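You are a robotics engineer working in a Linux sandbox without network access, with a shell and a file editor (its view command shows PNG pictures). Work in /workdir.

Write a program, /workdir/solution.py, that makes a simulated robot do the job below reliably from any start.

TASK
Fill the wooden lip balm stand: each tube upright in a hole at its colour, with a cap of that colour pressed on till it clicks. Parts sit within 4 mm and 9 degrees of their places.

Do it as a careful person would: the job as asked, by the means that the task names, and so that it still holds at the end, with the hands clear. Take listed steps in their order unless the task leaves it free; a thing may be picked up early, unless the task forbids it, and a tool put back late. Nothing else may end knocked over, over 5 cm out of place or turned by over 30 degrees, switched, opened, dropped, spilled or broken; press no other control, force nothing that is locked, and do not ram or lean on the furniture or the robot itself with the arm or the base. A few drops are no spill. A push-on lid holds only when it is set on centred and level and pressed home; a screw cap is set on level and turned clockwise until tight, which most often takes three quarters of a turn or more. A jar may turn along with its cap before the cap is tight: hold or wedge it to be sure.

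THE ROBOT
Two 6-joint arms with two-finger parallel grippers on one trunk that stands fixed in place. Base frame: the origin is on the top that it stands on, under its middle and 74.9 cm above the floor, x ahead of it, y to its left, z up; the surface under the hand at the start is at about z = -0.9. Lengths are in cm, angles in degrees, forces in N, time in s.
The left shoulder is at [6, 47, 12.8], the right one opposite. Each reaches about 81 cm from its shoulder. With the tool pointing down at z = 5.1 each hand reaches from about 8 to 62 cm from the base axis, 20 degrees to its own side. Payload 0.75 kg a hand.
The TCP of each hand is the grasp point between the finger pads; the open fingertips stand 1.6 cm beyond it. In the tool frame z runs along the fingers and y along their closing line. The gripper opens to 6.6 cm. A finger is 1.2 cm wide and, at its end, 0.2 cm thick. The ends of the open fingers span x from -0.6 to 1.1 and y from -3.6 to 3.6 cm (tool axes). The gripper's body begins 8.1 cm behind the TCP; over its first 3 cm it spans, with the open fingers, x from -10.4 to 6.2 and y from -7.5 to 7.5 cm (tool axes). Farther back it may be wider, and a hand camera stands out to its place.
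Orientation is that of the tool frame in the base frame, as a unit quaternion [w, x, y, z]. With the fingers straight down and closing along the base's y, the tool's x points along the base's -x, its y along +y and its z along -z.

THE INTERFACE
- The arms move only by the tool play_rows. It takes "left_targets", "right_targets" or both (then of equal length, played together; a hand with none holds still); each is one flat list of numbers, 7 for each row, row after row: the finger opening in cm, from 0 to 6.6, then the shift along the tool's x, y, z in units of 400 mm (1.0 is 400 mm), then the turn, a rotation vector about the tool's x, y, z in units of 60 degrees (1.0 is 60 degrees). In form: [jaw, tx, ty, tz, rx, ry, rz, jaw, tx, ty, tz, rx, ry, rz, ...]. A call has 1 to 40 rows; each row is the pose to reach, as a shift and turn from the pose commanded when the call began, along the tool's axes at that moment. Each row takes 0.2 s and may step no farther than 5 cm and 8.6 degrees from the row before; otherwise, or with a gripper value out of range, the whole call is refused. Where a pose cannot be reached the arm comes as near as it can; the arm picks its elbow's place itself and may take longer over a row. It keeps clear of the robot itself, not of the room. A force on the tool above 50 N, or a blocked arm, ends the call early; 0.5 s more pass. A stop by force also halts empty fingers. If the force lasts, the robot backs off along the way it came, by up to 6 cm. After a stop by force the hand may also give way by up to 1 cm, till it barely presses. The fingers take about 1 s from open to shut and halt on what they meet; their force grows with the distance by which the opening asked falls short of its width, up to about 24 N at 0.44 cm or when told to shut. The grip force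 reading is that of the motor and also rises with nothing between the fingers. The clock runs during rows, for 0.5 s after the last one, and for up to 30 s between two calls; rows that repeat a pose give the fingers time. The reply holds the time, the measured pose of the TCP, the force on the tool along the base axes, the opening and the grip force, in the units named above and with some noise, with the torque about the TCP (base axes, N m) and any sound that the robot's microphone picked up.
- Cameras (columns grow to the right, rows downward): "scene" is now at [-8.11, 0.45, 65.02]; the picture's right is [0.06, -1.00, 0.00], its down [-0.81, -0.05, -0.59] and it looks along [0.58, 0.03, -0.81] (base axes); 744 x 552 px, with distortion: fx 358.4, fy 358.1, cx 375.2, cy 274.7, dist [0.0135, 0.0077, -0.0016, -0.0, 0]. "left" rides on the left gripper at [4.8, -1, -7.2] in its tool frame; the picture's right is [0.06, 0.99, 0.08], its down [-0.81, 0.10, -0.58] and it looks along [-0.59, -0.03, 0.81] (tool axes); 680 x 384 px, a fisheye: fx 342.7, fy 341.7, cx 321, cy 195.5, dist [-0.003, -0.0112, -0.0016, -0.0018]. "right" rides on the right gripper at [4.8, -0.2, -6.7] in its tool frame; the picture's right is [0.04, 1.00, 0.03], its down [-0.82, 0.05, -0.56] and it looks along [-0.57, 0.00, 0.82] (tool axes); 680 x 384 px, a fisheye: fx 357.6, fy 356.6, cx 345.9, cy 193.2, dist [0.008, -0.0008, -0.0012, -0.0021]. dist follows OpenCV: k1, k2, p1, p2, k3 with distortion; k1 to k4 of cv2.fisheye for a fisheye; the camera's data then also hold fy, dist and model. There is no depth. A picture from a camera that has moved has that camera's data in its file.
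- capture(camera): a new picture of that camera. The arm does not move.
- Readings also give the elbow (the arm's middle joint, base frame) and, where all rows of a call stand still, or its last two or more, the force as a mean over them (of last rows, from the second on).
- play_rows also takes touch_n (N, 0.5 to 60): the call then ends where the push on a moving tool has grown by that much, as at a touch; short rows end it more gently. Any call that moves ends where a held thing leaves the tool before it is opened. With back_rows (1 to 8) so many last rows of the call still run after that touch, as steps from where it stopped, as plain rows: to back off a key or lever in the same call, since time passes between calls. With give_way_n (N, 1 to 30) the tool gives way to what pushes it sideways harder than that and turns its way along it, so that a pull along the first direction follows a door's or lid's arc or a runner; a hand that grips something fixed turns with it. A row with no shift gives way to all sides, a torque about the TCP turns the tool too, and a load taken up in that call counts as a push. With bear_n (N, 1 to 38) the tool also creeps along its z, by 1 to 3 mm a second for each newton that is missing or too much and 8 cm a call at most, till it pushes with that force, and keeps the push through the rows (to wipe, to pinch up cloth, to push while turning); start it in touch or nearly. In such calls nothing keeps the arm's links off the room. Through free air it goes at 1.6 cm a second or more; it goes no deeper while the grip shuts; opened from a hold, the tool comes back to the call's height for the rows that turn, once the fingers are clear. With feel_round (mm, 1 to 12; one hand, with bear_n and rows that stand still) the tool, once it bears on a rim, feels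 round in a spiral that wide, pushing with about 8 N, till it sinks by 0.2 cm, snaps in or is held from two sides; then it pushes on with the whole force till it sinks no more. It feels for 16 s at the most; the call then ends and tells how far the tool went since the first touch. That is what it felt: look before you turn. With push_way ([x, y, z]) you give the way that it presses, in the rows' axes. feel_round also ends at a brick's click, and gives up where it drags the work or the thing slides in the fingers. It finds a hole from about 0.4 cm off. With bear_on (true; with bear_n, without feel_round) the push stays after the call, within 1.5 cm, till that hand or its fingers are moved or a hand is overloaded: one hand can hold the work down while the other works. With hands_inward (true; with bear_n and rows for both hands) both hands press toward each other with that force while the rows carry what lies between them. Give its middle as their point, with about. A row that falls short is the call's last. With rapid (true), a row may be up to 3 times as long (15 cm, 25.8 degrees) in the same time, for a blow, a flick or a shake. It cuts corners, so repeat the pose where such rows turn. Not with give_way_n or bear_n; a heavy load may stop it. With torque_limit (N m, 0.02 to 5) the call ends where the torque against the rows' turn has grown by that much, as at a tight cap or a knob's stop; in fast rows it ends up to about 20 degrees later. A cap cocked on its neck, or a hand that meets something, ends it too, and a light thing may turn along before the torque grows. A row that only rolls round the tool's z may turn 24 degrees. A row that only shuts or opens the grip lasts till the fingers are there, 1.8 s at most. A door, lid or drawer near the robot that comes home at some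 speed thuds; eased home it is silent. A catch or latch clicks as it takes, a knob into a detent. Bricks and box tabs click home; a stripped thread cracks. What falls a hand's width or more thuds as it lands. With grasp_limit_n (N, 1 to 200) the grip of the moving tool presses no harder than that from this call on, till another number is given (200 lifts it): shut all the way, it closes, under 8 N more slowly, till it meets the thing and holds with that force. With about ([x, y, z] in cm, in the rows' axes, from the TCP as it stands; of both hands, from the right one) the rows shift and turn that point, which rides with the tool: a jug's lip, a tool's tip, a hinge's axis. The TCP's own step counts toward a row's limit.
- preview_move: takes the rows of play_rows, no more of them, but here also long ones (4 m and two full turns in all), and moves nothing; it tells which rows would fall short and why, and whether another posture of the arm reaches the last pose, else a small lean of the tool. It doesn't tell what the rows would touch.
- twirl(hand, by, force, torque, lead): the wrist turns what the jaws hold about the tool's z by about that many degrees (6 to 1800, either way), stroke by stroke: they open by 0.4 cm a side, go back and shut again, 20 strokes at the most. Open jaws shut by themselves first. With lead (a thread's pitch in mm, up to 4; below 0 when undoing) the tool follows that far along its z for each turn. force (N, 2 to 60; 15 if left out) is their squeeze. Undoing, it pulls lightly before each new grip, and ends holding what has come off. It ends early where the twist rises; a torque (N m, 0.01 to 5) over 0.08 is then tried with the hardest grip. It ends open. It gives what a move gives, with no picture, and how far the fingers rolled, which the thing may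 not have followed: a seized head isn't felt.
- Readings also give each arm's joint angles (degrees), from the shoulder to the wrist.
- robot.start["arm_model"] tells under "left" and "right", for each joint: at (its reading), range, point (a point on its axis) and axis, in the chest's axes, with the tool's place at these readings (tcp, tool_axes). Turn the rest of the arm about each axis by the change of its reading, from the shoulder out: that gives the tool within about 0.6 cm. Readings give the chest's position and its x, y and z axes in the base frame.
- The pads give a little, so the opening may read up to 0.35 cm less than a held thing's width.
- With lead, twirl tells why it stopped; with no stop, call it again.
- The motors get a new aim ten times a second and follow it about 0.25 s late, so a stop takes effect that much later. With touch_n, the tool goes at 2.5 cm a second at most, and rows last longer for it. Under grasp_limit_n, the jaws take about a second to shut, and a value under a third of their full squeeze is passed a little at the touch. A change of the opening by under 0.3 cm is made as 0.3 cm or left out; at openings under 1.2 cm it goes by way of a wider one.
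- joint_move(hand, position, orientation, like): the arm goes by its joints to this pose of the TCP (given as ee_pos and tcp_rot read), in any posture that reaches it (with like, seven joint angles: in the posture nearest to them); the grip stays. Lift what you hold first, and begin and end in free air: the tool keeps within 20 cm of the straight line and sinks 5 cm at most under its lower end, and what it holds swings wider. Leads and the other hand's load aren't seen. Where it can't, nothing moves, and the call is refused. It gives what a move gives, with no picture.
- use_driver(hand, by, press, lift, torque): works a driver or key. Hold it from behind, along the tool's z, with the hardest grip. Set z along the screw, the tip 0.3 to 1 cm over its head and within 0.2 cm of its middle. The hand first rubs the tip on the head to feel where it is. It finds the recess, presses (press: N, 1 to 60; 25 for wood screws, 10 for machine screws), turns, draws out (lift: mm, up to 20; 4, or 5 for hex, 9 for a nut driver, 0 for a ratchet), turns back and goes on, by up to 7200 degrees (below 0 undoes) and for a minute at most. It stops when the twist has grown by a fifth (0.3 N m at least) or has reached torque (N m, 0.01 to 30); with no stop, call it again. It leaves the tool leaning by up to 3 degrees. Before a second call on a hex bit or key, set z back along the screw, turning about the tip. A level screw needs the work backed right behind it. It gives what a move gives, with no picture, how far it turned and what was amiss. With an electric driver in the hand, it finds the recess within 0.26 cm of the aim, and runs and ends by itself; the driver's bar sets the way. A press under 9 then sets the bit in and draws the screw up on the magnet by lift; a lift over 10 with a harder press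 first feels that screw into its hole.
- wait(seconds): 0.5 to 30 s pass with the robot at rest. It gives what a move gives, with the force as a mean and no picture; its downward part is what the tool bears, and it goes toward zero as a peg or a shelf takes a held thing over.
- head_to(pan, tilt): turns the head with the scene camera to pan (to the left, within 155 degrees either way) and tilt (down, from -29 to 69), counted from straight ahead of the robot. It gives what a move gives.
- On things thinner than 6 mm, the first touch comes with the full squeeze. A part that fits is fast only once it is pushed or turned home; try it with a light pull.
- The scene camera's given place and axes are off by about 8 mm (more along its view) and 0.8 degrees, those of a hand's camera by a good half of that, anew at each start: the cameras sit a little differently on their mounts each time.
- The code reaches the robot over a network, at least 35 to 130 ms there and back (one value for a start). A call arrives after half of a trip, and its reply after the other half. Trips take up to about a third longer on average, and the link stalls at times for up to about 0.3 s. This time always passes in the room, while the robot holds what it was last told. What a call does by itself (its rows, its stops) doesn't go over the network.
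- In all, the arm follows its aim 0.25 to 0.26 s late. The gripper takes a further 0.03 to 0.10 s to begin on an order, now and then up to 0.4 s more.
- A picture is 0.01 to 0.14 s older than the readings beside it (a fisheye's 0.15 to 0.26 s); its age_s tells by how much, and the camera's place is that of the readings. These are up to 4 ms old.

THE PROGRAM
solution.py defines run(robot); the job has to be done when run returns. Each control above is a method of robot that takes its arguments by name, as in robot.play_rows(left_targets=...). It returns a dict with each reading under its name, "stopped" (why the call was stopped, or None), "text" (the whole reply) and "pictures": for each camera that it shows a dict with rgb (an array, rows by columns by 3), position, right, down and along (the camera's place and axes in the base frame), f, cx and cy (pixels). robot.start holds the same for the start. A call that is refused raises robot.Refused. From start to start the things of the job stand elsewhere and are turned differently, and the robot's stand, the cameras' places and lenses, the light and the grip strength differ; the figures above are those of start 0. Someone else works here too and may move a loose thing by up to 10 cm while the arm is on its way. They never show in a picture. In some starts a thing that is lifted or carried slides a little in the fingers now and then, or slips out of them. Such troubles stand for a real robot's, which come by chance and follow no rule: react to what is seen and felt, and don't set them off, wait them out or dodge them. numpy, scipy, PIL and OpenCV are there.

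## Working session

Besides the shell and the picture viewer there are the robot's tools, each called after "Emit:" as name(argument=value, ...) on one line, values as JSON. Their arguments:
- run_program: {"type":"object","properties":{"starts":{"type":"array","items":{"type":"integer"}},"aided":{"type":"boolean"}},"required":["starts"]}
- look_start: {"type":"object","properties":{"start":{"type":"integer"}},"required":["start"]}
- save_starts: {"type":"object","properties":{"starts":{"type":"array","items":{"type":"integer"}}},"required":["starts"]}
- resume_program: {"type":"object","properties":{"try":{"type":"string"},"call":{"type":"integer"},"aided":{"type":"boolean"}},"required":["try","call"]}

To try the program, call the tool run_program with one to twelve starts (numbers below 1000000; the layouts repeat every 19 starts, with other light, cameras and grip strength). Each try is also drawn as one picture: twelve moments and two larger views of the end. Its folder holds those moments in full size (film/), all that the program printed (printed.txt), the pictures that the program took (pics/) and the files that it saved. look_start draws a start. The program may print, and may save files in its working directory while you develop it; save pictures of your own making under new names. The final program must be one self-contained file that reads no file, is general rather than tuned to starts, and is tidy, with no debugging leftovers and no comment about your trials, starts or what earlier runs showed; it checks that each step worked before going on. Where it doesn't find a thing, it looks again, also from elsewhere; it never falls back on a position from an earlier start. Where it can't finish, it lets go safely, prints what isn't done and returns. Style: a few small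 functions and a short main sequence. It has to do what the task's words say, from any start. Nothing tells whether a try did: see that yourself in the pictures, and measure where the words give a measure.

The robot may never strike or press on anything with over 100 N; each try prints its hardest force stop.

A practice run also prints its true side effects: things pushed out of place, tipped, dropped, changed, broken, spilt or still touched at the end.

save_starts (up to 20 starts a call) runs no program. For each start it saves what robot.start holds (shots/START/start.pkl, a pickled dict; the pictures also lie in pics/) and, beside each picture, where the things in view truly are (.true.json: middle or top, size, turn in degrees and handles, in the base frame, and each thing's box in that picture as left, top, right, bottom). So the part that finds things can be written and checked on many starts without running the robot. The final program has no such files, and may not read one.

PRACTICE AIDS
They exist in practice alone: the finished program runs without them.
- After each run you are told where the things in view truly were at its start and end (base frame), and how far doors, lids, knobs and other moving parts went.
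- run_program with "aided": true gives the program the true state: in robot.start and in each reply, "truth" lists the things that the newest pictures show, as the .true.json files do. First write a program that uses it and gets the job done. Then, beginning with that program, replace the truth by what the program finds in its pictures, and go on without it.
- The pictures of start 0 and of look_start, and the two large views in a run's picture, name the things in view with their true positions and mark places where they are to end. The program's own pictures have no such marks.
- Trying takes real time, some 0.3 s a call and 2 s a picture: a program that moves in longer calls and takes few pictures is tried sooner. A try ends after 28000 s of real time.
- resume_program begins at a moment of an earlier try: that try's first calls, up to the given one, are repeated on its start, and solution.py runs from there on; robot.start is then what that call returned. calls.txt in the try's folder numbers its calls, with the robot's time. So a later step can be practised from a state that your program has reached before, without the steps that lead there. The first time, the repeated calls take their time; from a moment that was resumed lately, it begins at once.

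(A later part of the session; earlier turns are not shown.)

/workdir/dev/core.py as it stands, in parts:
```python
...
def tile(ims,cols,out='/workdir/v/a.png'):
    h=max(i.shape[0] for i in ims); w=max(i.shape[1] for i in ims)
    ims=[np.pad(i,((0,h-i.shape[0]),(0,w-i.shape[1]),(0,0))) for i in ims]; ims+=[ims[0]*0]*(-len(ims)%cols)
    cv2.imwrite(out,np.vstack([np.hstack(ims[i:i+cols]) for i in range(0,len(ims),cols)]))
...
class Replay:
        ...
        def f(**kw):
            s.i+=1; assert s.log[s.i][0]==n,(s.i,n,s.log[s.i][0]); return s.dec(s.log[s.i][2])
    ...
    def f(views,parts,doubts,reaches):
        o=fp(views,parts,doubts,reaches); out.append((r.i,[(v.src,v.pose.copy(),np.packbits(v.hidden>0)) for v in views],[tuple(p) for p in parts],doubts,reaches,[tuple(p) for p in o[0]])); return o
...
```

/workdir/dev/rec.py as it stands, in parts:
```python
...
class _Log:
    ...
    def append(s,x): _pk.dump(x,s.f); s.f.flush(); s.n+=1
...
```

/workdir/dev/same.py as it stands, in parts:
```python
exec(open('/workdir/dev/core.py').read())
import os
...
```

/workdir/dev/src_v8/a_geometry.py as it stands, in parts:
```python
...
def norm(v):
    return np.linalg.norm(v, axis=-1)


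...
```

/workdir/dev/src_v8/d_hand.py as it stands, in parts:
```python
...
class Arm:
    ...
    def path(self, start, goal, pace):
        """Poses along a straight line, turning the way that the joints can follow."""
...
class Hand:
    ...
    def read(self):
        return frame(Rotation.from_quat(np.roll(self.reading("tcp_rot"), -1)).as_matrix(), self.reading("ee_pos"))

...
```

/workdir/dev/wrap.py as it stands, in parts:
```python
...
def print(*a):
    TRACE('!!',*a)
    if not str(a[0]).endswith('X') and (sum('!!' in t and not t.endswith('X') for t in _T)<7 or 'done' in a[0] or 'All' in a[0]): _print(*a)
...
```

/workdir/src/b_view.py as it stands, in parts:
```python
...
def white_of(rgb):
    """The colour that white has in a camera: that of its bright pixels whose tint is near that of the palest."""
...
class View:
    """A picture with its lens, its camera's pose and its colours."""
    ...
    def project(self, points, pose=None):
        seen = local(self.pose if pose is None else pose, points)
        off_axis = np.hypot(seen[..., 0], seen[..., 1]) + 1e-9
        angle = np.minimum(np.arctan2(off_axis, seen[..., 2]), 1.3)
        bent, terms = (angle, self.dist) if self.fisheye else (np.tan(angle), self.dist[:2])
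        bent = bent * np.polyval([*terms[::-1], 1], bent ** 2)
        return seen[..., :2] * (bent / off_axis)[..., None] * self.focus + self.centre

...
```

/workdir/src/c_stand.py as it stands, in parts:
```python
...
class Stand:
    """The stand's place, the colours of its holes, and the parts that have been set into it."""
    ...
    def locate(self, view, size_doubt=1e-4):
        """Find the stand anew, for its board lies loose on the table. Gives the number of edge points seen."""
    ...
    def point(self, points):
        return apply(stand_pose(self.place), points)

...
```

Emit:
run_program(starts=[8,9,10,11,12,13,14,15,16,17,18])

```text
start 8: the program ran to its end; ended at 1608 s after 1032 calls; force stops 0; side effects: none; picture: runs/024_start8/film.png
truly, at the start (base frame, cm): lime balm tube middle [31.9, 28.6, 4.4], turned 95.0 degrees; lime balm tube middle [26.1, 28.7, 4.4], turned -144.0 degrees; violet balm tube middle [31.8, 23.7, 4.4], turned 58.0 degrees; violet balm tube middle [26.2, 33.6, 4.4], turned 14.0 degrees; rose balm tube middle [26.4, 38.5, 4.4], turned -53.0 degrees; rose balm tube middle [32.2, 38.3, 4.4], turned 83.0 degrees; mango balm tube middle [26.0, 23.9, 4.4], turned -23.0 degrees; mango balm tube middle [32.1, 33.5, 4.4], turned -57.0 degrees; balm cap middle [38.7, -14.0, 1.8], turned -98.0 degrees; balm cap middle [28.1, -17.1, 1.8], turned 103.0 degrees; balm cap middle [23.8, -6.6, 1.8], turned -168.0 degrees; balm cap middle [37.3, -9.3, 1.8], turned -39.0 degrees; balm cap middle [24.3, -20.8, 1.8], turned 167.0 degrees; balm cap middle [29.5, -28.2, 1.8], turned -120.0 degrees; balm cap middle [21.0, -26.7, 1.8], turned -25.0 degrees; balm cap middle [30.2, -22.8, 1.8], turned 32.0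 degrees
truly, at the end (base frame, cm): lime balm tube middle [26.9, 13.0, 5.2], turned 129.0 degrees; lime balm tube middle [31.5, 12.7, 5.2], turned -112.0 degrees; violet balm tube middle [26.7, 8.3, 5.2], turned 91.0 degrees; violet balm tube middle [31.5, 8.1, 5.2], turned 51.0 degrees; rose balm tube middle [31.3, 3.5, 5.2], turned -19.0 degrees; rose balm tube middle [26.7, 3.6, 5.2], turned 116.0 degrees; mango balm tube middle [31.2, -1.2, 5.2], turned -106.0 degrees; mango balm tube middle [26.6, -1.0, 5.2], turned -157.0 degrees; balm cap middle [26.9, 13.0, 8.0], turned -126.0 degrees; balm cap middle [31.5, 12.7, 8.0], turned 47.0 degrees; balm cap middle [26.7, 8.3, 8.0], turned 147.0 degrees; balm cap middle [31.5, 8.1, 8.0], turned -61.0 degrees; balm cap middle [31.3, 3.5, 8.0], turned 122.0 degrees; balm cap middle [26.7, 3.6, 8.0], turned -39.0 degrees; balm cap middle [31.2, -1.2, 8.0], turned 59.0 degrees; balm cap middle [26.6, -1.0, 8.0], turned 98.0 degrees
All eight tubes are in the stand and capped.

start 9: the program ran to its end; ended at 1593 s after 1083 calls; force stops 0; side effects: none; picture: runs/024_start9/film.png
truly, at the start (base frame, cm): lime balm tube middle [31.6, 22.5, 3.8], turned 119.0 degrees; lime balm tube middle [26.7, 12.2, 3.8], turned 100.0 degrees; mango balm tube middle [25.7, 21.9, 3.8], turned -81.0 degrees; mango balm tube middle [31.1, 27.3, 3.8], turned 97.0 degrees; violet balm tube middle [32.0, 17.6, 3.8], turned 19.0 degrees; violet balm tube middle [26.2, 17.1, 3.8], turned -85.0 degrees; rose balm tube middle [25.3, 26.8, 3.8], turned 39.0 degrees; rose balm tube middle [32.5, 12.7, 3.8], turned -116.0 degrees; balm cap middle [29.2, -41.4, 1.1], turned 56.0 degrees; balm cap middle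 [25.3, -24.6, 1.1], turned 81.0 degrees; balm cap middle [36.2, -24.3, 1.1], turned -99.0 degrees; balm cap middle [40.4, -22.7, 1.1], turned -142.0 degrees; balm cap middle [24.0, -29.6, 1.1], turned -171.0 degrees; balm cap middle [32.9, -19.0, 1.1], turned -5.0 degrees; balm cap middle [36.6, -33.8, 1.1], turned -129.0 degrees; balm cap middle [35.1, -38.7, 1.1], turned -6.0 degrees
truly, at the end (base frame, cm): lime balm tube middle [28.8, 1.2, 4.6], turned 145.0 degrees; lime balm tube middle [33.5, 1.7, 4.6], turned 129.0 degrees; mango balm tube middle [33.9, -2.9, 4.6], turned -143.0 degrees; mango balm tube middle [29.1, -3.4, 4.6], turned 26.0 degrees; violet balm tube middle [29.7, -8.0, 4.6], turned 54.0 degrees; violet balm tube middle [34.4, -7.6, 4.6], turned -35.0 degrees; rose balm tube middle [30.1, -12.7, 4.6], turned -38.0 degrees; rose balm tube middle [34.8, -12.2, 4.6], turned -168.0 degrees; balm cap middle [33.5, 1.7, 7.4], turned 162.0 degrees; balm cap middle [28.8, 1.2, 7.4], turned 29.0 degrees; balm cap middle [29.1, -3.4, 7.4], turned -19.0 degrees; balm cap middle [33.9, -2.9, 7.4], turned -67.0 degrees; balm cap middle [34.4, -7.6, 7.4], turned -73.0 degrees; balm cap middle [29.7, -8.0, 7.4], turned -41.0 degrees; balm cap middle [34.8, -12.2, 7.4], turned -33.0 degrees; balm cap middle [30.1, -12.7, 7.4], turned -23.0 degrees
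cap 2: the part is gone
All eight tubes are in the stand and capped.

start 10: the program ran to its end; ended at 1641 s after 1059 calls; force stops 0; side effects: none; picture: runs/024_start10/film.png
truly, at the start (base frame, cm): lime balm tube middle [34.7, 26.5, 4.3], turned -127.0 degrees; lime balm tube middle [35.0, 12.4, 4.3], turned 19.0 degrees; violet balm tube middle [34.8, 21.8, 4.3], turned -106.0 degrees; violet balm tube middle [29.1, 26.4, 4.3], turned 37.0 degrees; rose balm tube middle [29.3, 17.0, 4.3], turned 46.0 degrees; rose balm tube middle [34.9, 17.1, 4.3], turned 126.0 degrees; mango balm tube middle [29.2, 21.7, 4.3], turned -23.0 degrees; mango balm tube middle [29.3, 12.3, 4.3], turned 136.0 degrees; balm cap middle [34.9, -32.1, 1.7], turned 0.0 degrees; balm cap middle [42.9, -22.4, 1.7], turned 131.0 degrees; balm cap middle [23.9, -33.6, 1.7], turned -17.0 degrees; balm cap middle [34.8, -24.3, 1.7], turned -34.0 degrees; balm cap middle [30.8, -22.0, 1.7], turned 112.0 degrees; balm cap middle [24.9, -25.1, 1.7], turned 56.0 degrees; balm cap middle [36.2, -35.0, 1.7], turned -127.0 degrees; balm cap middle [25.6, -40.8, 1.7], turned 2.0 degrees
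truly, at the end (base frame, cm): lime balm tube middle [35.3, 1.6, 5.0], turned -124.0 degrees; lime balm tube middle [30.7, 1.5, 5.0], turned 46.0 degrees; violet balm tube middle [35.4, -2.9, 5.0], turned -72.0 degrees; violet balm tube middle [30.8, -3.0, 5.0], turned 63.0 degrees; rose balm tube middle [35.5, -7.4, 5.0], turned -32.0 degrees; rose balm tube middle [30.8, -7.4, 5.0], turned 164.0 degrees; mango balm tube middle [35.5, -11.8, 5.0], turned -90.0 degrees; mango balm tube middle [31.0, -11.9, 5.0], turned 126.0 degrees; balm cap middle [35.3, 1.6, 7.7], turned 99.0 degrees; balm cap middle [30.7, 1.5, 7.7], turned 107.0 degrees; balm cap middle [35.4, -2.9, 7.7], turned -74.0 degrees; balm cap middle [30.8, -3.0, 7.7], turned 48.0 degrees; balm cap middle [35.5, -7.4, 7.7], turned 72.0 degrees; balm cap middle [30.8, -7.4, 7.7], turned 0.0 degrees; balm cap middle [35.5, -11.8, 7.7], turned -140.0 degrees; balm cap middle [31.0, -11.9, 7.7], turned 136.0 degrees
All eight tubes are in the stand and capped.

start 11: the program ran to its end; ended at 1748 s after 1140 calls; force stops 0; side effects: none; picture: runs/024_start11/film.png
truly, at the start (base frame, cm): violet balm tube middle [36.0, 28.2, 3.6], turned 132.0 degrees; violet balm tube middle [30.5, 37.6, 3.6], turned 51.0 degrees; lime balm tube middle [30.3, 23.5, 3.6], turned 78.0 degrees; lime balm tube middle [30.4, 32.9, 3.6], turned 42.0 degrees; mango balm tube middle [36.1, 37.6, 3.6], turned 130.0 degrees; mango balm tube middle [36.0, 23.5, 3.6], turned 76.0 degrees; rose balm tube middle [36.1, 32.9, 3.6], turned 157.0 degrees; rose balm tube middle [30.4, 28.2, 3.6], turned 57.0 degrees; balm cap middle [34.5, -18.5, 1.0], turned 0.0 degrees; balm cap middle [36.6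, -15.1, 1.0], turned 74.0 degrees; balm cap middle [32.9, -12.0, 1.0], turned 49.0 degrees; balm cap middle [28.3, -21.1, 1.0], turned -81.0 degrees; balm cap middle [20.2, -30.8, 0.2], turned 150.0 degrees; balm cap middle [26.4, -12.5, 1.0], turned 142.0 degrees; balm cap middle [18.7, -11.8, 0.2], turned 130.0 degrees; balm cap middle [29.5, -36.0, 0.2], turned -139.0 degrees
truly, at the end (base frame, cm): violet balm tube middle [36.0, 12.3, 4.4], turned 138.0 degrees; violet balm tube middle [31.5, 12.4, 4.4], turned 78.0 degrees; lime balm tube middle [31.3, 7.9, 4.4], turned 111.0 degrees; lime balm tube middle [35.9, 7.8, 4.4], turned 52.0 degrees; mango balm tube middle [35.9, 3.2, 4.4], turned 117.0 degrees; mango balm tube middle [31.4, 3.4, 4.4], turned 100.0 degrees; rose balm tube middle [35.7, -1.3, 4.4], turned 59.0 degrees; rose balm tube middle [31.2, -1.2, 4.4], turned -16.0 degrees; balm cap middle [31.5, 12.4, 7.1], turned -23.0 degrees; balm cap middle [36.0, 12.3, 7.1], turned 50.0 degrees; balm cap middle [31.3, 7.9, 7.1], turned 106.0 degrees; balm cap middle [35.9, 7.8, 7.1], turned -98.0 degrees; balm cap middle [35.9, 3.2, 7.1], turned 13.0 degrees; balm cap middle [31.4, 3.4, 7.1], turned -163.0 degrees; balm cap middle [35.7, -1.3, 7.1], turned 106.0 degrees; balm cap middle [31.2, -1.2, 7.1], turned 175.0 degrees
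cap 6: stopped in row 15 (right hand): the held thing left the tool; the commanded pose is now the measured one
All eight tubes are in the stand and capped.

start 12: the program ran to its end; ended at 1670 s after 1066 calls; force stops 0; side effects: none; picture: runs/024_start12/film.png
truly, at the start (base frame, cm): mango balm tube middle [28.6, 15.6, 3.6], turned -69.0 degrees; mango balm tube middle [34.2, 16.0, 3.6], turned -108.0 degrees; lime balm tube middle [28.9, 11.0, 3.6], turned 163.0 degrees; lime balm tube middle [28.3, 20.3, 3.6], turned 69.0 degrees; rose balm tube middle [33.9, 20.6, 3.6], turned -35.0 degrees; rose balm tube middle [28.0, 24.9, 3.6], turned 120.0 degrees; violet balm tube middle [33.6, 25.3, 3.6], turned 106.0 degrees; violet balm tube middle [34.5, 11.4, 3.6], turned 127.0 degrees; balm cap middle [21.9, -42.3, 0.2], turned 74.0 degrees; balm cap middle [27.7, -23.8, 1.1], turned -16.0 degrees; balm cap middle [29.1, -29.4, 1.1], turned -103.0 degrees; balm cap middle [42.1, -23.1, 1.1], turned -82.0 degrees; balm cap middle [25.8, -28.6, 1.1], turned -20.0 degrees; balm cap middle [33.6, -43.9, 1.1], turned 126.0 degrees; balm cap middle [33.9, -27.6, 1.1], turned 4.0 degrees; balm cap middle [33.8, -30.8, 1.1], turned 102.0 degrees
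truly, at the end (base frame, cm): mango balm tube middle [35.1, 0.9, 4.4], turned -149.0 degrees; mango balm tube middle [30.6, 0.5, 4.4], turned -73.0 degrees; lime balm tube middle [35.4, -3.6, 4.4], turned 109.0 degrees; lime balm tube middle [31.0, -3.8, 4.4], turned 3.0 degrees; rose balm tube middle [35.7, -8.0, 4.4], turned -106.0 degrees; rose balm tube middle [31.2, -8.3, 4.4], turned 156.0 degrees; violet balm tube middle [31.5, -12.8, 4.4], turned 144.0 degrees; violet balm tube middle [36.0, -12.4, 4.4], turned 145.0 degrees; balm cap middle [35.1, 0.9, 7.0], turned -112.0 degrees; balm cap middle [30.6, 0.5, 7.0], turned -58.0 degrees; balm cap middle [31.0, -3.8, 7.0], turned -22.0 degrees; balm cap middle [35.4, -3.6, 7.0], turned -103.0 degrees; balm cap middle [31.2, -8.3, 7.0], turned -70.0 degrees; balm cap middle [35.7, -8.0, 7.0], turned 107.0 degrees; balm cap middle [36.0, -12.4, 7.0], turned -24.0 degrees; balm cap middle [31.5, -12.8, 7.0], turned 80.0 degrees
All eight tubes are in the stand and capped.

start 13: the program ran to its end; ended at 1536 s after 998 calls; force stops 0; side effects: none; picture: runs/024_start13/film.png
truly, at the start (base frame, cm): mango balm tube middle [25.6, 37.9, 3.9], turned -10.0 degrees; mango balm tube middle [26.5, 28.0, 3.9], turned -48.0 degrees; lime balm tube middle [32.0, 33.4, 3.9], turned -78.0 degrees; lime balm tube middle [32.8, 23.5, 3.9], turned 17.0 degrees; rose balm tube middle [32.4, 28.5, 3.9], turned -58.0 degrees; rose balm tube middle [31.6, 38.4, 3.9], turned -142.0 degrees; violet balm tube middle [26.9, 23.0, 3.9], turned -131.0 degrees; violet balm tube middle [26.0, 32.9, 3.9], turned -46.0 degrees; balm cap middle [23.8, -22.4, 1.2], turned 101.0 degrees; balm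 cap middle [36.9, -12.5, 1.2], turned 21.0 degrees; balm cap middle [34.3, -21.5, 1.2], turned 99.0 degrees; balm cap middle [25.3, -13.8, 1.2], turned 155.0 degrees; balm cap middle [36.0, -27.9, 1.2], turned 52.0 degrees; balm cap middle [37.1, -16.2, 1.2], turned 11.0 degrees; balm cap middle [28.9, -23.3, 1.2], turned -171.0 degrees; balm cap middle [24.3, -8.6, 1.2], turned 113.0 degrees
truly, at the end (base frame, cm): mango balm tube middle [28.9, 11.8, 4.7], turned 39.0 degrees; mango balm tube middle [33.6, 12.2, 4.7], turned -15.0 degrees; lime balm tube middle [34.1, 7.5, 4.7], turned -60.0 degrees; lime balm tube middle [29.4, 7.1, 4.7], turned 40.0 degrees; rose balm tube middle [34.6, 2.8, 4.7], turned -153.0 degrees; rose balm tube middle [29.7, 2.4, 4.7], turned 106.0 degrees; violet balm tube middle [30.2, -2.3, 4.7], turned -94.0 degrees; violet balm tube middle [34.9, -2.0, 4.7], turned -139.0 degrees; balm cap middle [33.6, 12.2, 7.6], turned 173.0 degrees; balm cap middle [28.9, 11.8, 7.6], turned 74.0 degrees; balm cap middle [29.4, 7.1, 7.6], turned 70.0 degrees; balm cap middle [34.1, 7.5, 7.6], turned -150.0 degrees; balm cap middle [29.7, 2.4, 7.6], turned 29.0 degrees; balm cap middle [34.6, 2.8, 7.6], turned -20.0 degrees; balm cap middle [30.2, -2.3, 7.6], turned -101.0 degrees; balm cap middle [34.9, -2.0, 7.6], turned 159.0 degrees
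All eight tubes are in the stand and capped.

start 14: the program ran to its end; ended at 1650 s after 1038 calls; force stops 0; side effects: none; picture: runs/024_start14/film.png
truly, at the start (base frame, cm): rose balm tube middle [30.1, 30.0, 3.9], turned -124.0 degrees; rose balm tube middle [29.5, 25.3, 3.9], turned -154.0 degrees; mango balm tube middle [36.3, 34.1, 3.9], turned 159.0 degrees; mango balm tube middle [34.7, 19.9, 3.9], turned 24.0 degrees; lime balm tube middle [35.8, 29.3, 3.9], turned -139.0 degrees; lime balm tube middle [29.0, 20.5, 3.9], turned -74.0 degrees; violet balm tube middle [35.2, 24.6, 3.9], turned 127.0 degrees; violet balm tube middle [30.6, 34.7, 3.9], turned 141.0 degrees; balm cap middle [28.0, -19.1, 1.3], turned 48.0 degrees; balm cap middle [18.1, -22.4, 1.3], turned -8.0 degrees; balm cap middle [34.9, -17.5, 1.3], turned 172.0 degrees; balm cap middle [19.5, -25.5, 1.3], turned 164.0 degrees; balm cap middle [29.7, -12.5, 1.3], turned -140.0 degrees; balm cap middle [23.3, -12.0, 1.3], turned 67.0 degrees; balm cap middle [30.2, -22.9, 1.3], turned -7.0 degrees; balm cap middle [29.1, -27.1, 1.3], turned 10.0 degrees
truly, at the end (base frame, cm): rose balm tube middle [28.9, 9.7, 4.6], turned -84.0 degrees; rose balm tube middle [33.5, 9.2, 4.6], turned -146.0 degrees; mango balm tube middle [32.9, 4.7, 4.6], turned 170.0 degrees; mango balm tube middle [28.4, 5.2, 4.6], turned 35.0 degrees; lime balm tube middle [27.9, 0.7, 4.6], turned -129.0 degrees; lime balm tube middle [32.5, 0.1, 4.6], turned -144.0 degrees; violet balm tube middle [31.9, -4.4, 4.6], turned 38.0 degrees; violet balm tube middle [27.2, -3.8, 4.6], turned 167.0 degrees; balm cap middle [28.9, 9.7, 7.3], turned 9.0 degrees; balm cap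 middle [33.5, 9.2, 7.3], turned -71.0 degrees; balm cap middle [28.4, 5.2, 7.3], turned 136.0 degrees; balm cap middle [32.9, 4.7, 7.3], turned -127.0 degrees; balm cap middle [27.9, 0.7, 7.3], turned 164.0 degrees; balm cap middle [32.5, 0.1, 7.3], turned 0.0 degrees; balm cap middle [27.2, -3.8, 7.3], turned -51.0 degrees; balm cap middle [31.9, -4.4, 7.3], turned -39.0 degrees
All eight tubes are in the stand and capped.

start 15: the program ran to its end; ended at 1939 s after 1216 calls; force stops 0; side effects: none; picture: runs/024_start15/film.png
truly, at the start (base frame, cm): mango balm tube middle [22.3, 22.1, 4.0], turned -59.0 degrees; mango balm tube middle [28.0, 17.6, 4.0], turned 144.0 degrees; lime balm tube middle [27.9, 22.3, 4.0], turned 170.0 degrees; lime balm tube middle [22.2, 26.8, 4.0], turned 54.0 degrees; rose balm tube middle [22.0, 31.5, 4.0], turned 8.0 degrees; rose balm tube middle [27.6, 31.6, 4.0], turned 6.0 degrees; violet balm tube middle [27.8, 27.0, 4.0], turned -103.0 degrees; violet balm tube middle [22.4, 17.5, 4.0], turned 47.0 degrees; balm cap middle [19.3, -36.2, 1.4], turned 11.0 degrees; balm cap middle [29.4, -15.3, 1.4], turned -17.0 degrees; balm cap middle [27.5, -30.2, 1.4], turned -56.0 degrees; balm cap middle [29.2, -37.3, 1.4], turned -161.0 degrees; balm cap middle [18.3, -14.9, 1.4], turned 166.0 degrees; balm cap middle [24.0, -24.0, 1.4], turned -16.0 degrees; balm cap middle [16.8, -22.7, 1.4], turned -39.0 degrees; balm cap middle [31.1, -19.2, 1.4], turned 86.0 degrees
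truly, at the end (base frame, cm): mango balm tube middle [28.2, 7.0, 4.7], turned -26.0 degrees; mango balm tube middle [23.6, 7.0, 4.7], turned -178.0 degrees; lime balm tube middle [23.9, 2.5, 4.7], turned -149.0 degrees; lime balm tube middle [28.3, 2.6, 4.7], turned -40.0 degrees; rose balm tube middle [28.4, -1.8, 4.7], turned 63.0 degrees; rose balm tube middle [23.9, -2.0, 4.7], turned 40.0 degrees; violet balm tube middle [24.0, -6.4, 4.7], turned -76.0 degrees; violet balm tube middle [28.4, -6.4, 4.7], turned 83.0 degrees; balm cap middle [28.2, 7.0, 7.4], turned -177.0 degrees; balm cap middle [23.6, 7.0, 7.4], turned -71.0 degrees; balm cap middle [23.9, 2.5, 7.4], turned 45.0 degrees; balm cap middle [28.3, 2.6, 7.4], turned 158.0 degrees; balm cap middle [23.9, -2.0, 7.4], turned 104.0 degrees; balm cap middle [28.4, -1.8, 7.4], turned -79.0 degrees; balm cap middle [28.4, -6.4, 7.4], turned -138.0 degrees; balm cap middle [24.0, -6.4, 7.4], turned 45.0 degrees
All eight tubes are in the stand and capped.

start 16: the program ran to its end; ended at 1650 s after 1083 calls; force stops 0; side effects: none; picture: runs/024_start16/film.png
truly, at the start (base frame, cm): rose balm tube middle [25.4, 29.0, 3.6], turned 111.0 degrees; rose balm tube middle [25.3, 24.4, 3.6], turned 47.0 degrees; violet balm tube middle [30.8, 19.6, 3.6], turned 177.0 degrees; violet balm tube middle [25.1, 15.1, 3.6], turned 156.0 degrees; lime balm tube middle [30.9, 24.3, 3.6], turned -100.0 degrees; lime balm tube middle [30.7, 14.9, 3.6], turned -125.0 degrees; mango balm tube middle [31.0, 28.9, 3.6], turned -16.0 degrees; mango balm tube middle [25.2, 19.7, 3.6], turned 123.0 degrees; balm cap middle [25.2, -14.4, 1.0], turned -75.0 degrees; balm cap middle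 [34.5, -20.3, 1.0], turned 24.0 degrees; balm cap middle [22.7, -24.6, 1.0], turned -83.0 degrees; balm cap middle [31.3, -40.3, 1.0], turned -6.0 degrees; balm cap middle [38.6, -19.9, 1.0], turned -25.0 degrees; balm cap middle [29.2, -29.7, 1.0], turned -176.0 degrees; balm cap middle [25.2, -37.4, 1.0], turned -29.0 degrees; balm cap middle [26.2, -26.7, 1.0], turned 173.0 degrees
truly, at the end (base frame, cm): rose balm tube middle [25.9, 4.5, 4.3], turned 165.0 degrees; rose balm tube middle [30.3, 4.4, 4.3], turned 83.0 degrees; violet balm tube middle [25.8, 0.0, 4.3], turned -140.0 degrees; violet balm tube middle [30.3, -0.1, 4.3], turned -168.0 degrees; lime balm tube middle [30.1, -4.6, 4.3], turned -80.0 degrees; lime balm tube middle [25.7, -4.4, 4.3], turned -88.0 degrees; mango balm tube middle [25.5, -8.9, 4.3], turned 8.0 degrees; mango balm tube middle [30.0, -9.0, 4.3], turned 57.0 degrees; balm cap middle [30.3, 4.4, 7.0], turned -112.0 degrees; balm cap middle [25.9, 4.5, 7.0], turned 105.0 degrees; balm cap middle [30.3, -0.1, 7.0], turned -6.0 degrees; balm cap middle [25.8, 0.0, 7.0], turned 123.0 degrees; balm cap middle [30.1, -4.6, 7.0], turned -55.0 degrees; balm cap middle [25.7, -4.4, 7.0], turned 137.0 degrees; balm cap middle [25.5, -8.9, 7.0], turned 85.0 degrees; balm cap middle [30.0, -9.0, 7.0], turned 116.0 degrees
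All eight tubes are in the stand and capped.

start 17: the program ran to its end; ended at 1942 s after 1278 calls; force stops 0; side effects: none; picture: runs/024_start17/film.png
truly, at the start (base frame, cm): lime balm tube middle [30.7, 20.9, 4.3], turned 62.0 degrees; lime balm tube middle [31.1, 25.9, 4.3], turned -44.0 degrees; rose balm tube middle [35.9, 10.5, 4.3], turned 116.0 degrees; rose balm tube middle [36.7, 20.4, 4.3], turned 6.0 degrees; violet balm tube middle [36.3, 15.5, 4.3], turned -106.0 degrees; violet balm tube middle [37.1, 25.4, 4.3], turned 151.0 degrees; mango balm tube middle [30.3, 15.9, 4.3], turned -63.0 degrees; mango balm tube middle [30.0, 10.9, 4.3], turned -112.0 degrees; balm cap middle [37.0, -23.2, 1.6], turned -97.0 degrees; balm cap middle [30.9, -41.0, 1.6], turned -73.0 degrees; balm cap middle [26.4, -41.8, 1.6], turned -36.0 degrees; balm cap middle [25.2, -26.2, 1.6], turned -107.0 degrees; balm cap middle [30.9, -31.2, 1.6], turned 132.0 degrees; balm cap middle [38.2, -28.0, 1.6], turned -103.0 degrees; balm cap middle [31.4, -35.1, 1.6], turned 129.0 degrees; balm cap middle [23.4, -19.6, 1.6], turned 117.0 degrees
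truly, at the end (base frame, cm): lime balm tube middle [35.0, -0.7, 5.1], turned 89.0 degrees; lime balm tube middle [30.2, -0.3, 5.1], turned -11.0 degrees; rose balm tube middle [30.0, -5.1, 5.1], turned 52.0 degrees; rose balm tube middle [34.7, -5.6, 5.1], turned 26.0 degrees; violet balm tube middle [34.3, -10.3, 5.1], turned 115.0 degrees; violet balm tube middle [29.6, -9.9, 5.1], turned 122.0 degrees; mango balm tube middle [29.2, -14.7, 5.1], turned -75.0 degrees; mango balm tube middle [33.9, -15.1, 5.1], turned -133.0 degrees; balm cap middle [35.0, -0.7, 8.0], turned -17.0 degrees; balm cap middle [30.2, -0.3, 8.0], turned -102.0 degrees; balm cap middle [30.0, -5.1, 8.0], turned -79.0 degrees; balm cap middle [34.7, -5.6, 8.0], turned -23.0 degrees; balm cap middle [34.3, -10.3, 8.0], turned 89.0 degrees; balm cap middle [29.6, -9.9, 8.0], turned -15.0 degrees; balm cap middle [29.2, -14.7, 8.0], turned 97.0 degrees; balm cap middle [33.9, -15.1, 8.0], turned 178.0 degrees
tube 6: stopped in row 5 (left hand): the held thing left the tool; the commanded pose is now the measured one
cap 1: the part has moved
All eight tubes are in the stand and capped.

start 18: the program ran to its end; ended at 1587 s after 1046 calls; force stops 0; side effects: none; picture: runs/024_start18/film.png
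truly, at the start (base frame, cm): rose balm tube middle [31.7, 20.3, 4.4], turned 42.0 degrees; rose balm tube middle [25.9, 19.7, 4.4], turned -90.0 degrees; violet balm tube middle [25.0, 29.5, 4.4], turned -70.0 degrees; violet balm tube middle [31.3, 25.2, 4.4], turned -147.0 degrees; mango balm tube middle [26.3, 14.9, 4.4], turned 113.0 degrees; mango balm tube middle [30.9, 30.1, 4.4], turned -116.0 degrees; lime balm tube middle [32.2, 15.4, 4.4], turned 176.0 degrees; lime balm tube middle [25.4, 24.6, 4.4], turned 70.0 degrees; balm cap middle [35.6, -41.2, 1.7], turned 123.0 degrees; balm cap middle [34.0, -28.5, 1.7], turned -43.0 degrees; balm cap middle [28.5, -24.8, 1.7], turned 57.0 degrees; balm cap middle [40.8, -21.2, 1.7], turned 6.0 degrees; balm cap middle [32.1, -30.6, 1.7], turned -120.0 degrees; balm cap middle [25.2, -32.8, 1.7], turned 150.0 degrees; balm cap middle [26.6, -18.4, 1.7], turned -7.0 degrees; balm cap middle [35.3, -19.8, 1.7], turned 40.0 degrees
truly, at the end (base frame, cm): rose balm tube middle [28.4, 3.9, 5.2], turned 70.0 degrees; rose balm tube middle [33.2, 4.3, 5.2], turned -73.0 degrees; violet balm tube middle [33.6, -0.5, 5.2], turned -17.0 degrees; violet balm tube middle [28.8, -0.9, 5.2], turned -126.0 degrees; mango balm tube middle [29.2, -5.5, 5.2], turned 54.0 degrees; mango balm tube middle [34.0, -5.2, 5.2], turned -92.0 degrees; lime balm tube middle [29.7, -10.2, 5.2], turned 113.0 degrees; lime balm tube middle [34.4, -9.9, 5.2], turned 6.0 degrees; balm cap middle [33.2, 4.3, 8.0], turned 117.0 degrees; balm cap middle [28.4, 3.9, 8.0], turned -44.0 degrees; balm cap middle [33.6, -0.5, 8.0], turned 135.0 degrees; balm cap middle [28.8, -0.9, 8.0], turned 83.0 degrees; balm cap middle [29.2, -5.5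, 8.0], turned -147.0 degrees; balm cap middle [34.0, -5.2, 8.0], turned 89.0 degrees; balm cap middle [29.7, -10.2, 8.0], turned 56.0 degrees; balm cap middle [34.4, -9.9, 8.0], turned 8.0 degrees
All eight tubes are in the stand and capped.
```

```bash
cd /workdir; ls runs/024_start8 runs/024_start8/film; ls runs/024_start8/pics | tail -8; ls runs/024_start8/pics | wc -l; tail -4 runs/024_start8/calls.txt | cut -c1-200; for s in 8 9 10 11 12 13 14 15 16 17 18; do echo -n "$s:$(grep -c -i 'snap' runs/024_start$s/calls.txt) "; done; md5sum solution.py runs/024_start8/solution.py
```

```text
runs/024_start8:
calls.txt
film
film.png
pics
printed.txt
solution.py

runs/024_start8/film:
00_0s.png
01_39s.png
02_107s.png
03_181s.png
04_342s.png
05_516s.png
06_687s.png
07_825s.png
08_1068s.png
09_1284s.png
10_1519s.png
11_1608s.png
974_right.json
974_right.png
976_right.json
976_right.png
978_right.json
978_right.png
982_right.json
982_right.png
384
1029 1599.0 s capture
1030 1599.5 s capture
1031 1604.1 s play_rows
1032 1607.9 s play_rows
8:0 9:0 10:0 11:0 12:0 13:0 14:0 15:0 16:0 17:0 18:0 2d04306122a09a0336fbd9c5330269cf  solution.py
2d04306122a09a0336fbd9c5330269cf  runs/024_start8/solution.py
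```

```bash
cd /workdir && python3 - <<'E'
import glob,cv2,numpy as np,os
ims=[]
for s in range(8,19):
    F=sorted(glob.glob(f'runs/024_start{s}/pics/*_left.png'),key=lambda f:int(os.path.basename(f).split('_')[0]))
    im=cv2.imread(F[-1])[:230,150:590][::-1,::-1]; im=(255*(im/255)**.75).astype(np.uint8).copy()
    cv2.putText(im,f'{s}',(5,222),0,.7,(0,255,255),2); ims.append(im)
ims.append(ims[0]*0)
cv2.imwrite('v/ends.png',np.vstack([np.hstack(ims[i:i+3]) for i in range(0,12,3)]))
E
```

```text
(no output)
```

View /workdir/v/ends.png

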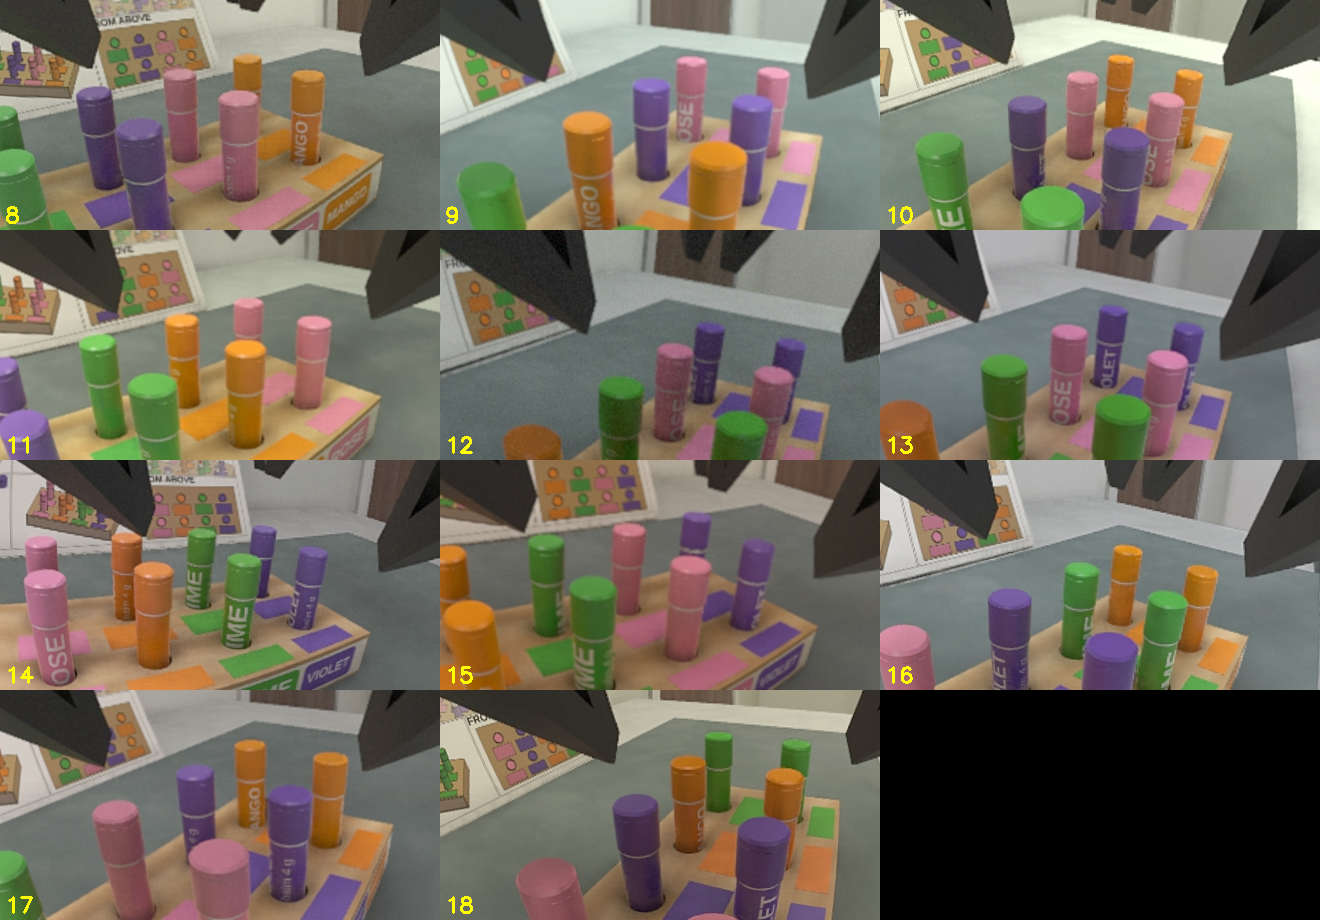

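```bash
cd /workdir && python3 - <<'E'
exec(open('/workdir/dev/core.py').read())
import os
ims=[]
for s in range(8,19):
    d=f'/workdir/runs/024_start{s}'; F=sorted(glob.glob(d+'/pics/*_scene.png'),key=lambda f:int(os.path.basename(f).split('_')[0]))
    def view(f):
        p=json.load(open(f[:-3]+'json')); p['rgb']=cv2.imread(f)[...,::-1]; p.setdefault('f',p.get('fx')); return View(p,white_of(p['rgb']))
    v=view(F[2]); st=Stand(v); st.locate(v,.04); a=st.place.copy(); n=st.locate(view(F[-1])); print(s,'moved %.1f cm %.1f deg'%(norm((st.place-a)[:2]),abs(st.place-a)[3]),n,end=' | ')
    im=cv2.imread(sorted(glob.glob(d+'/film/*.png'))[-1]); k=im.shape[1]/v.rgb.shape[1]; q=v.project(st.point([0,0,1]))*k; sc=2.4/k
    im=cv2.warpAffine(im,np.array([[sc,0,165-sc*q[0]],[0,sc,95-sc*q[1]]]),(330,190),flags=cv2.INTER_CUBIC); cv2.putText(im,f'{s}',(5,20),0,.7,(0,255,255),2); ims.append(im)
tile(ims,4)
E
```

```text
8 moved 0.1 cm 0.1 deg 158 | 9 moved 0.1 cm 0.0 deg 152 | 10 moved 0.2 cm 0.2 deg 160 | 11 moved 0.5 cm 0.2 deg 153 | 12 moved 0.0 cm 0.0 deg 134 | 13 moved 0.1 cm 0.1 deg 132 | 14 moved 0.1 cm 0.2 deg 168 | 15 moved 0.0 cm 0.1 deg 160 | 16 moved 0.1 cm 0.1 deg 163 | 17 moved 0.0 cm 0.1 deg 165 | 18 moved 0.1 cm 0.5 deg 169 | 
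```

View /workdir/v/a.png

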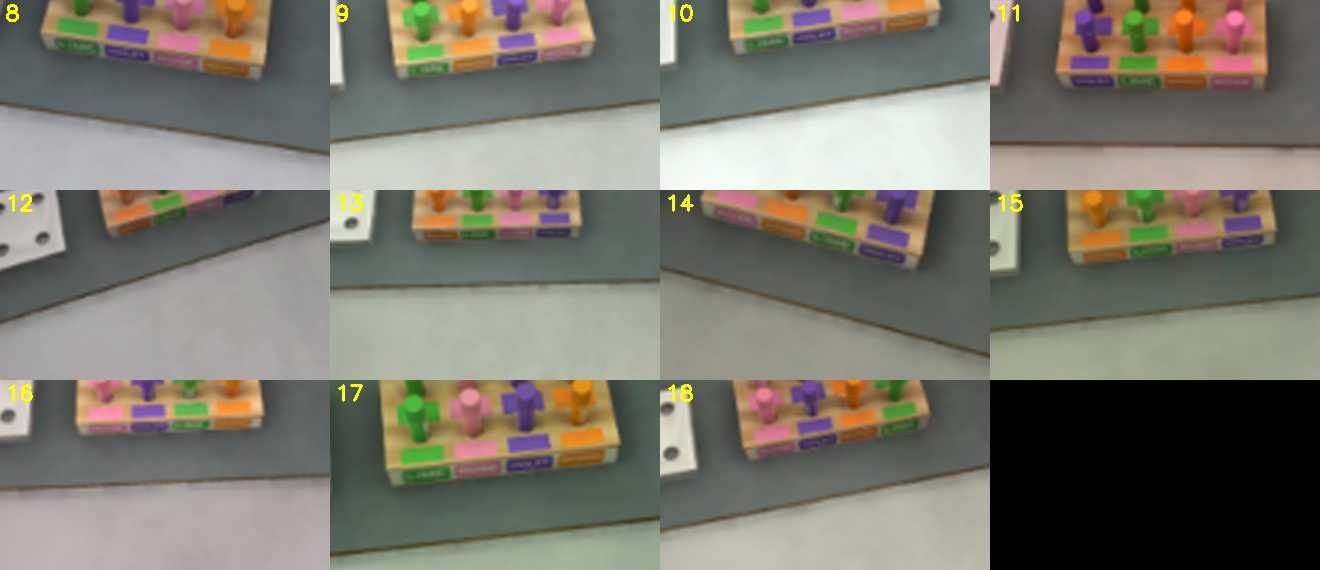

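```bash
cd /workdir && python3 - <<'E'
exec(open('/workdir/dev/core.py').read())
import os
ims=[]
for s in range(8,19):
    d=f'/workdir/runs/024_start{s}'; f=sorted(glob.glob(d+'/pics/*_scene.png'),key=lambda f:int(os.path.basename(f).split('_')[0]))[2]
    p=json.load(open(f[:-3]+'json')); p['rgb']=cv2.imread(f)[...,::-1]; p.setdefault('f',p.get('fx')); v=View(p,white_of(p['rgb'])); st=Stand(v)
    im=cv2.imread(sorted(glob.glob(d+'/film/*.png'))[-1]); k=im.shape[1]/v.rgb.shape[1]; q=v.project(st.point([0,0,1]))*k; sc=2.2/k
    im=cv2.warpAffine(im,np.array([[sc,0,140-sc*q[0]],[0,sc,205-sc*q[1]]]),(280,220),flags=cv2.INTER_CUBIC); cv2.putText(im,f'{s}',(5,20),0,.7,(0,255,255),2); ims.append(im)
tile(ims,4)
E
cmp solution.py runs/024_start18/solution.py && echo same
```

```text
same
```

View /workdir/v/a.png

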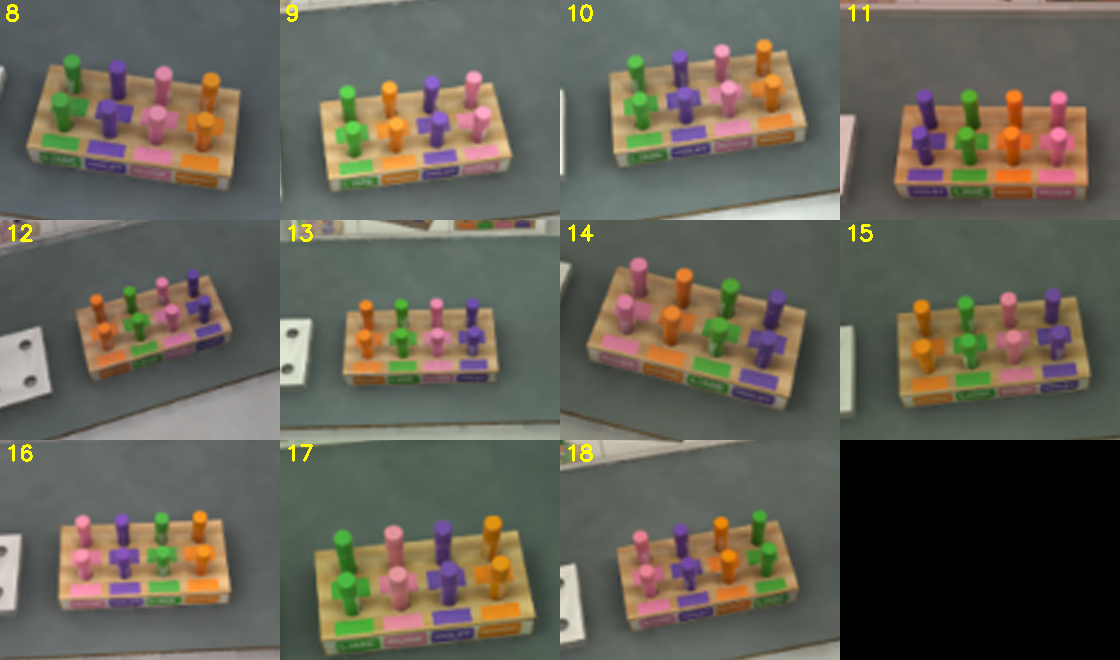

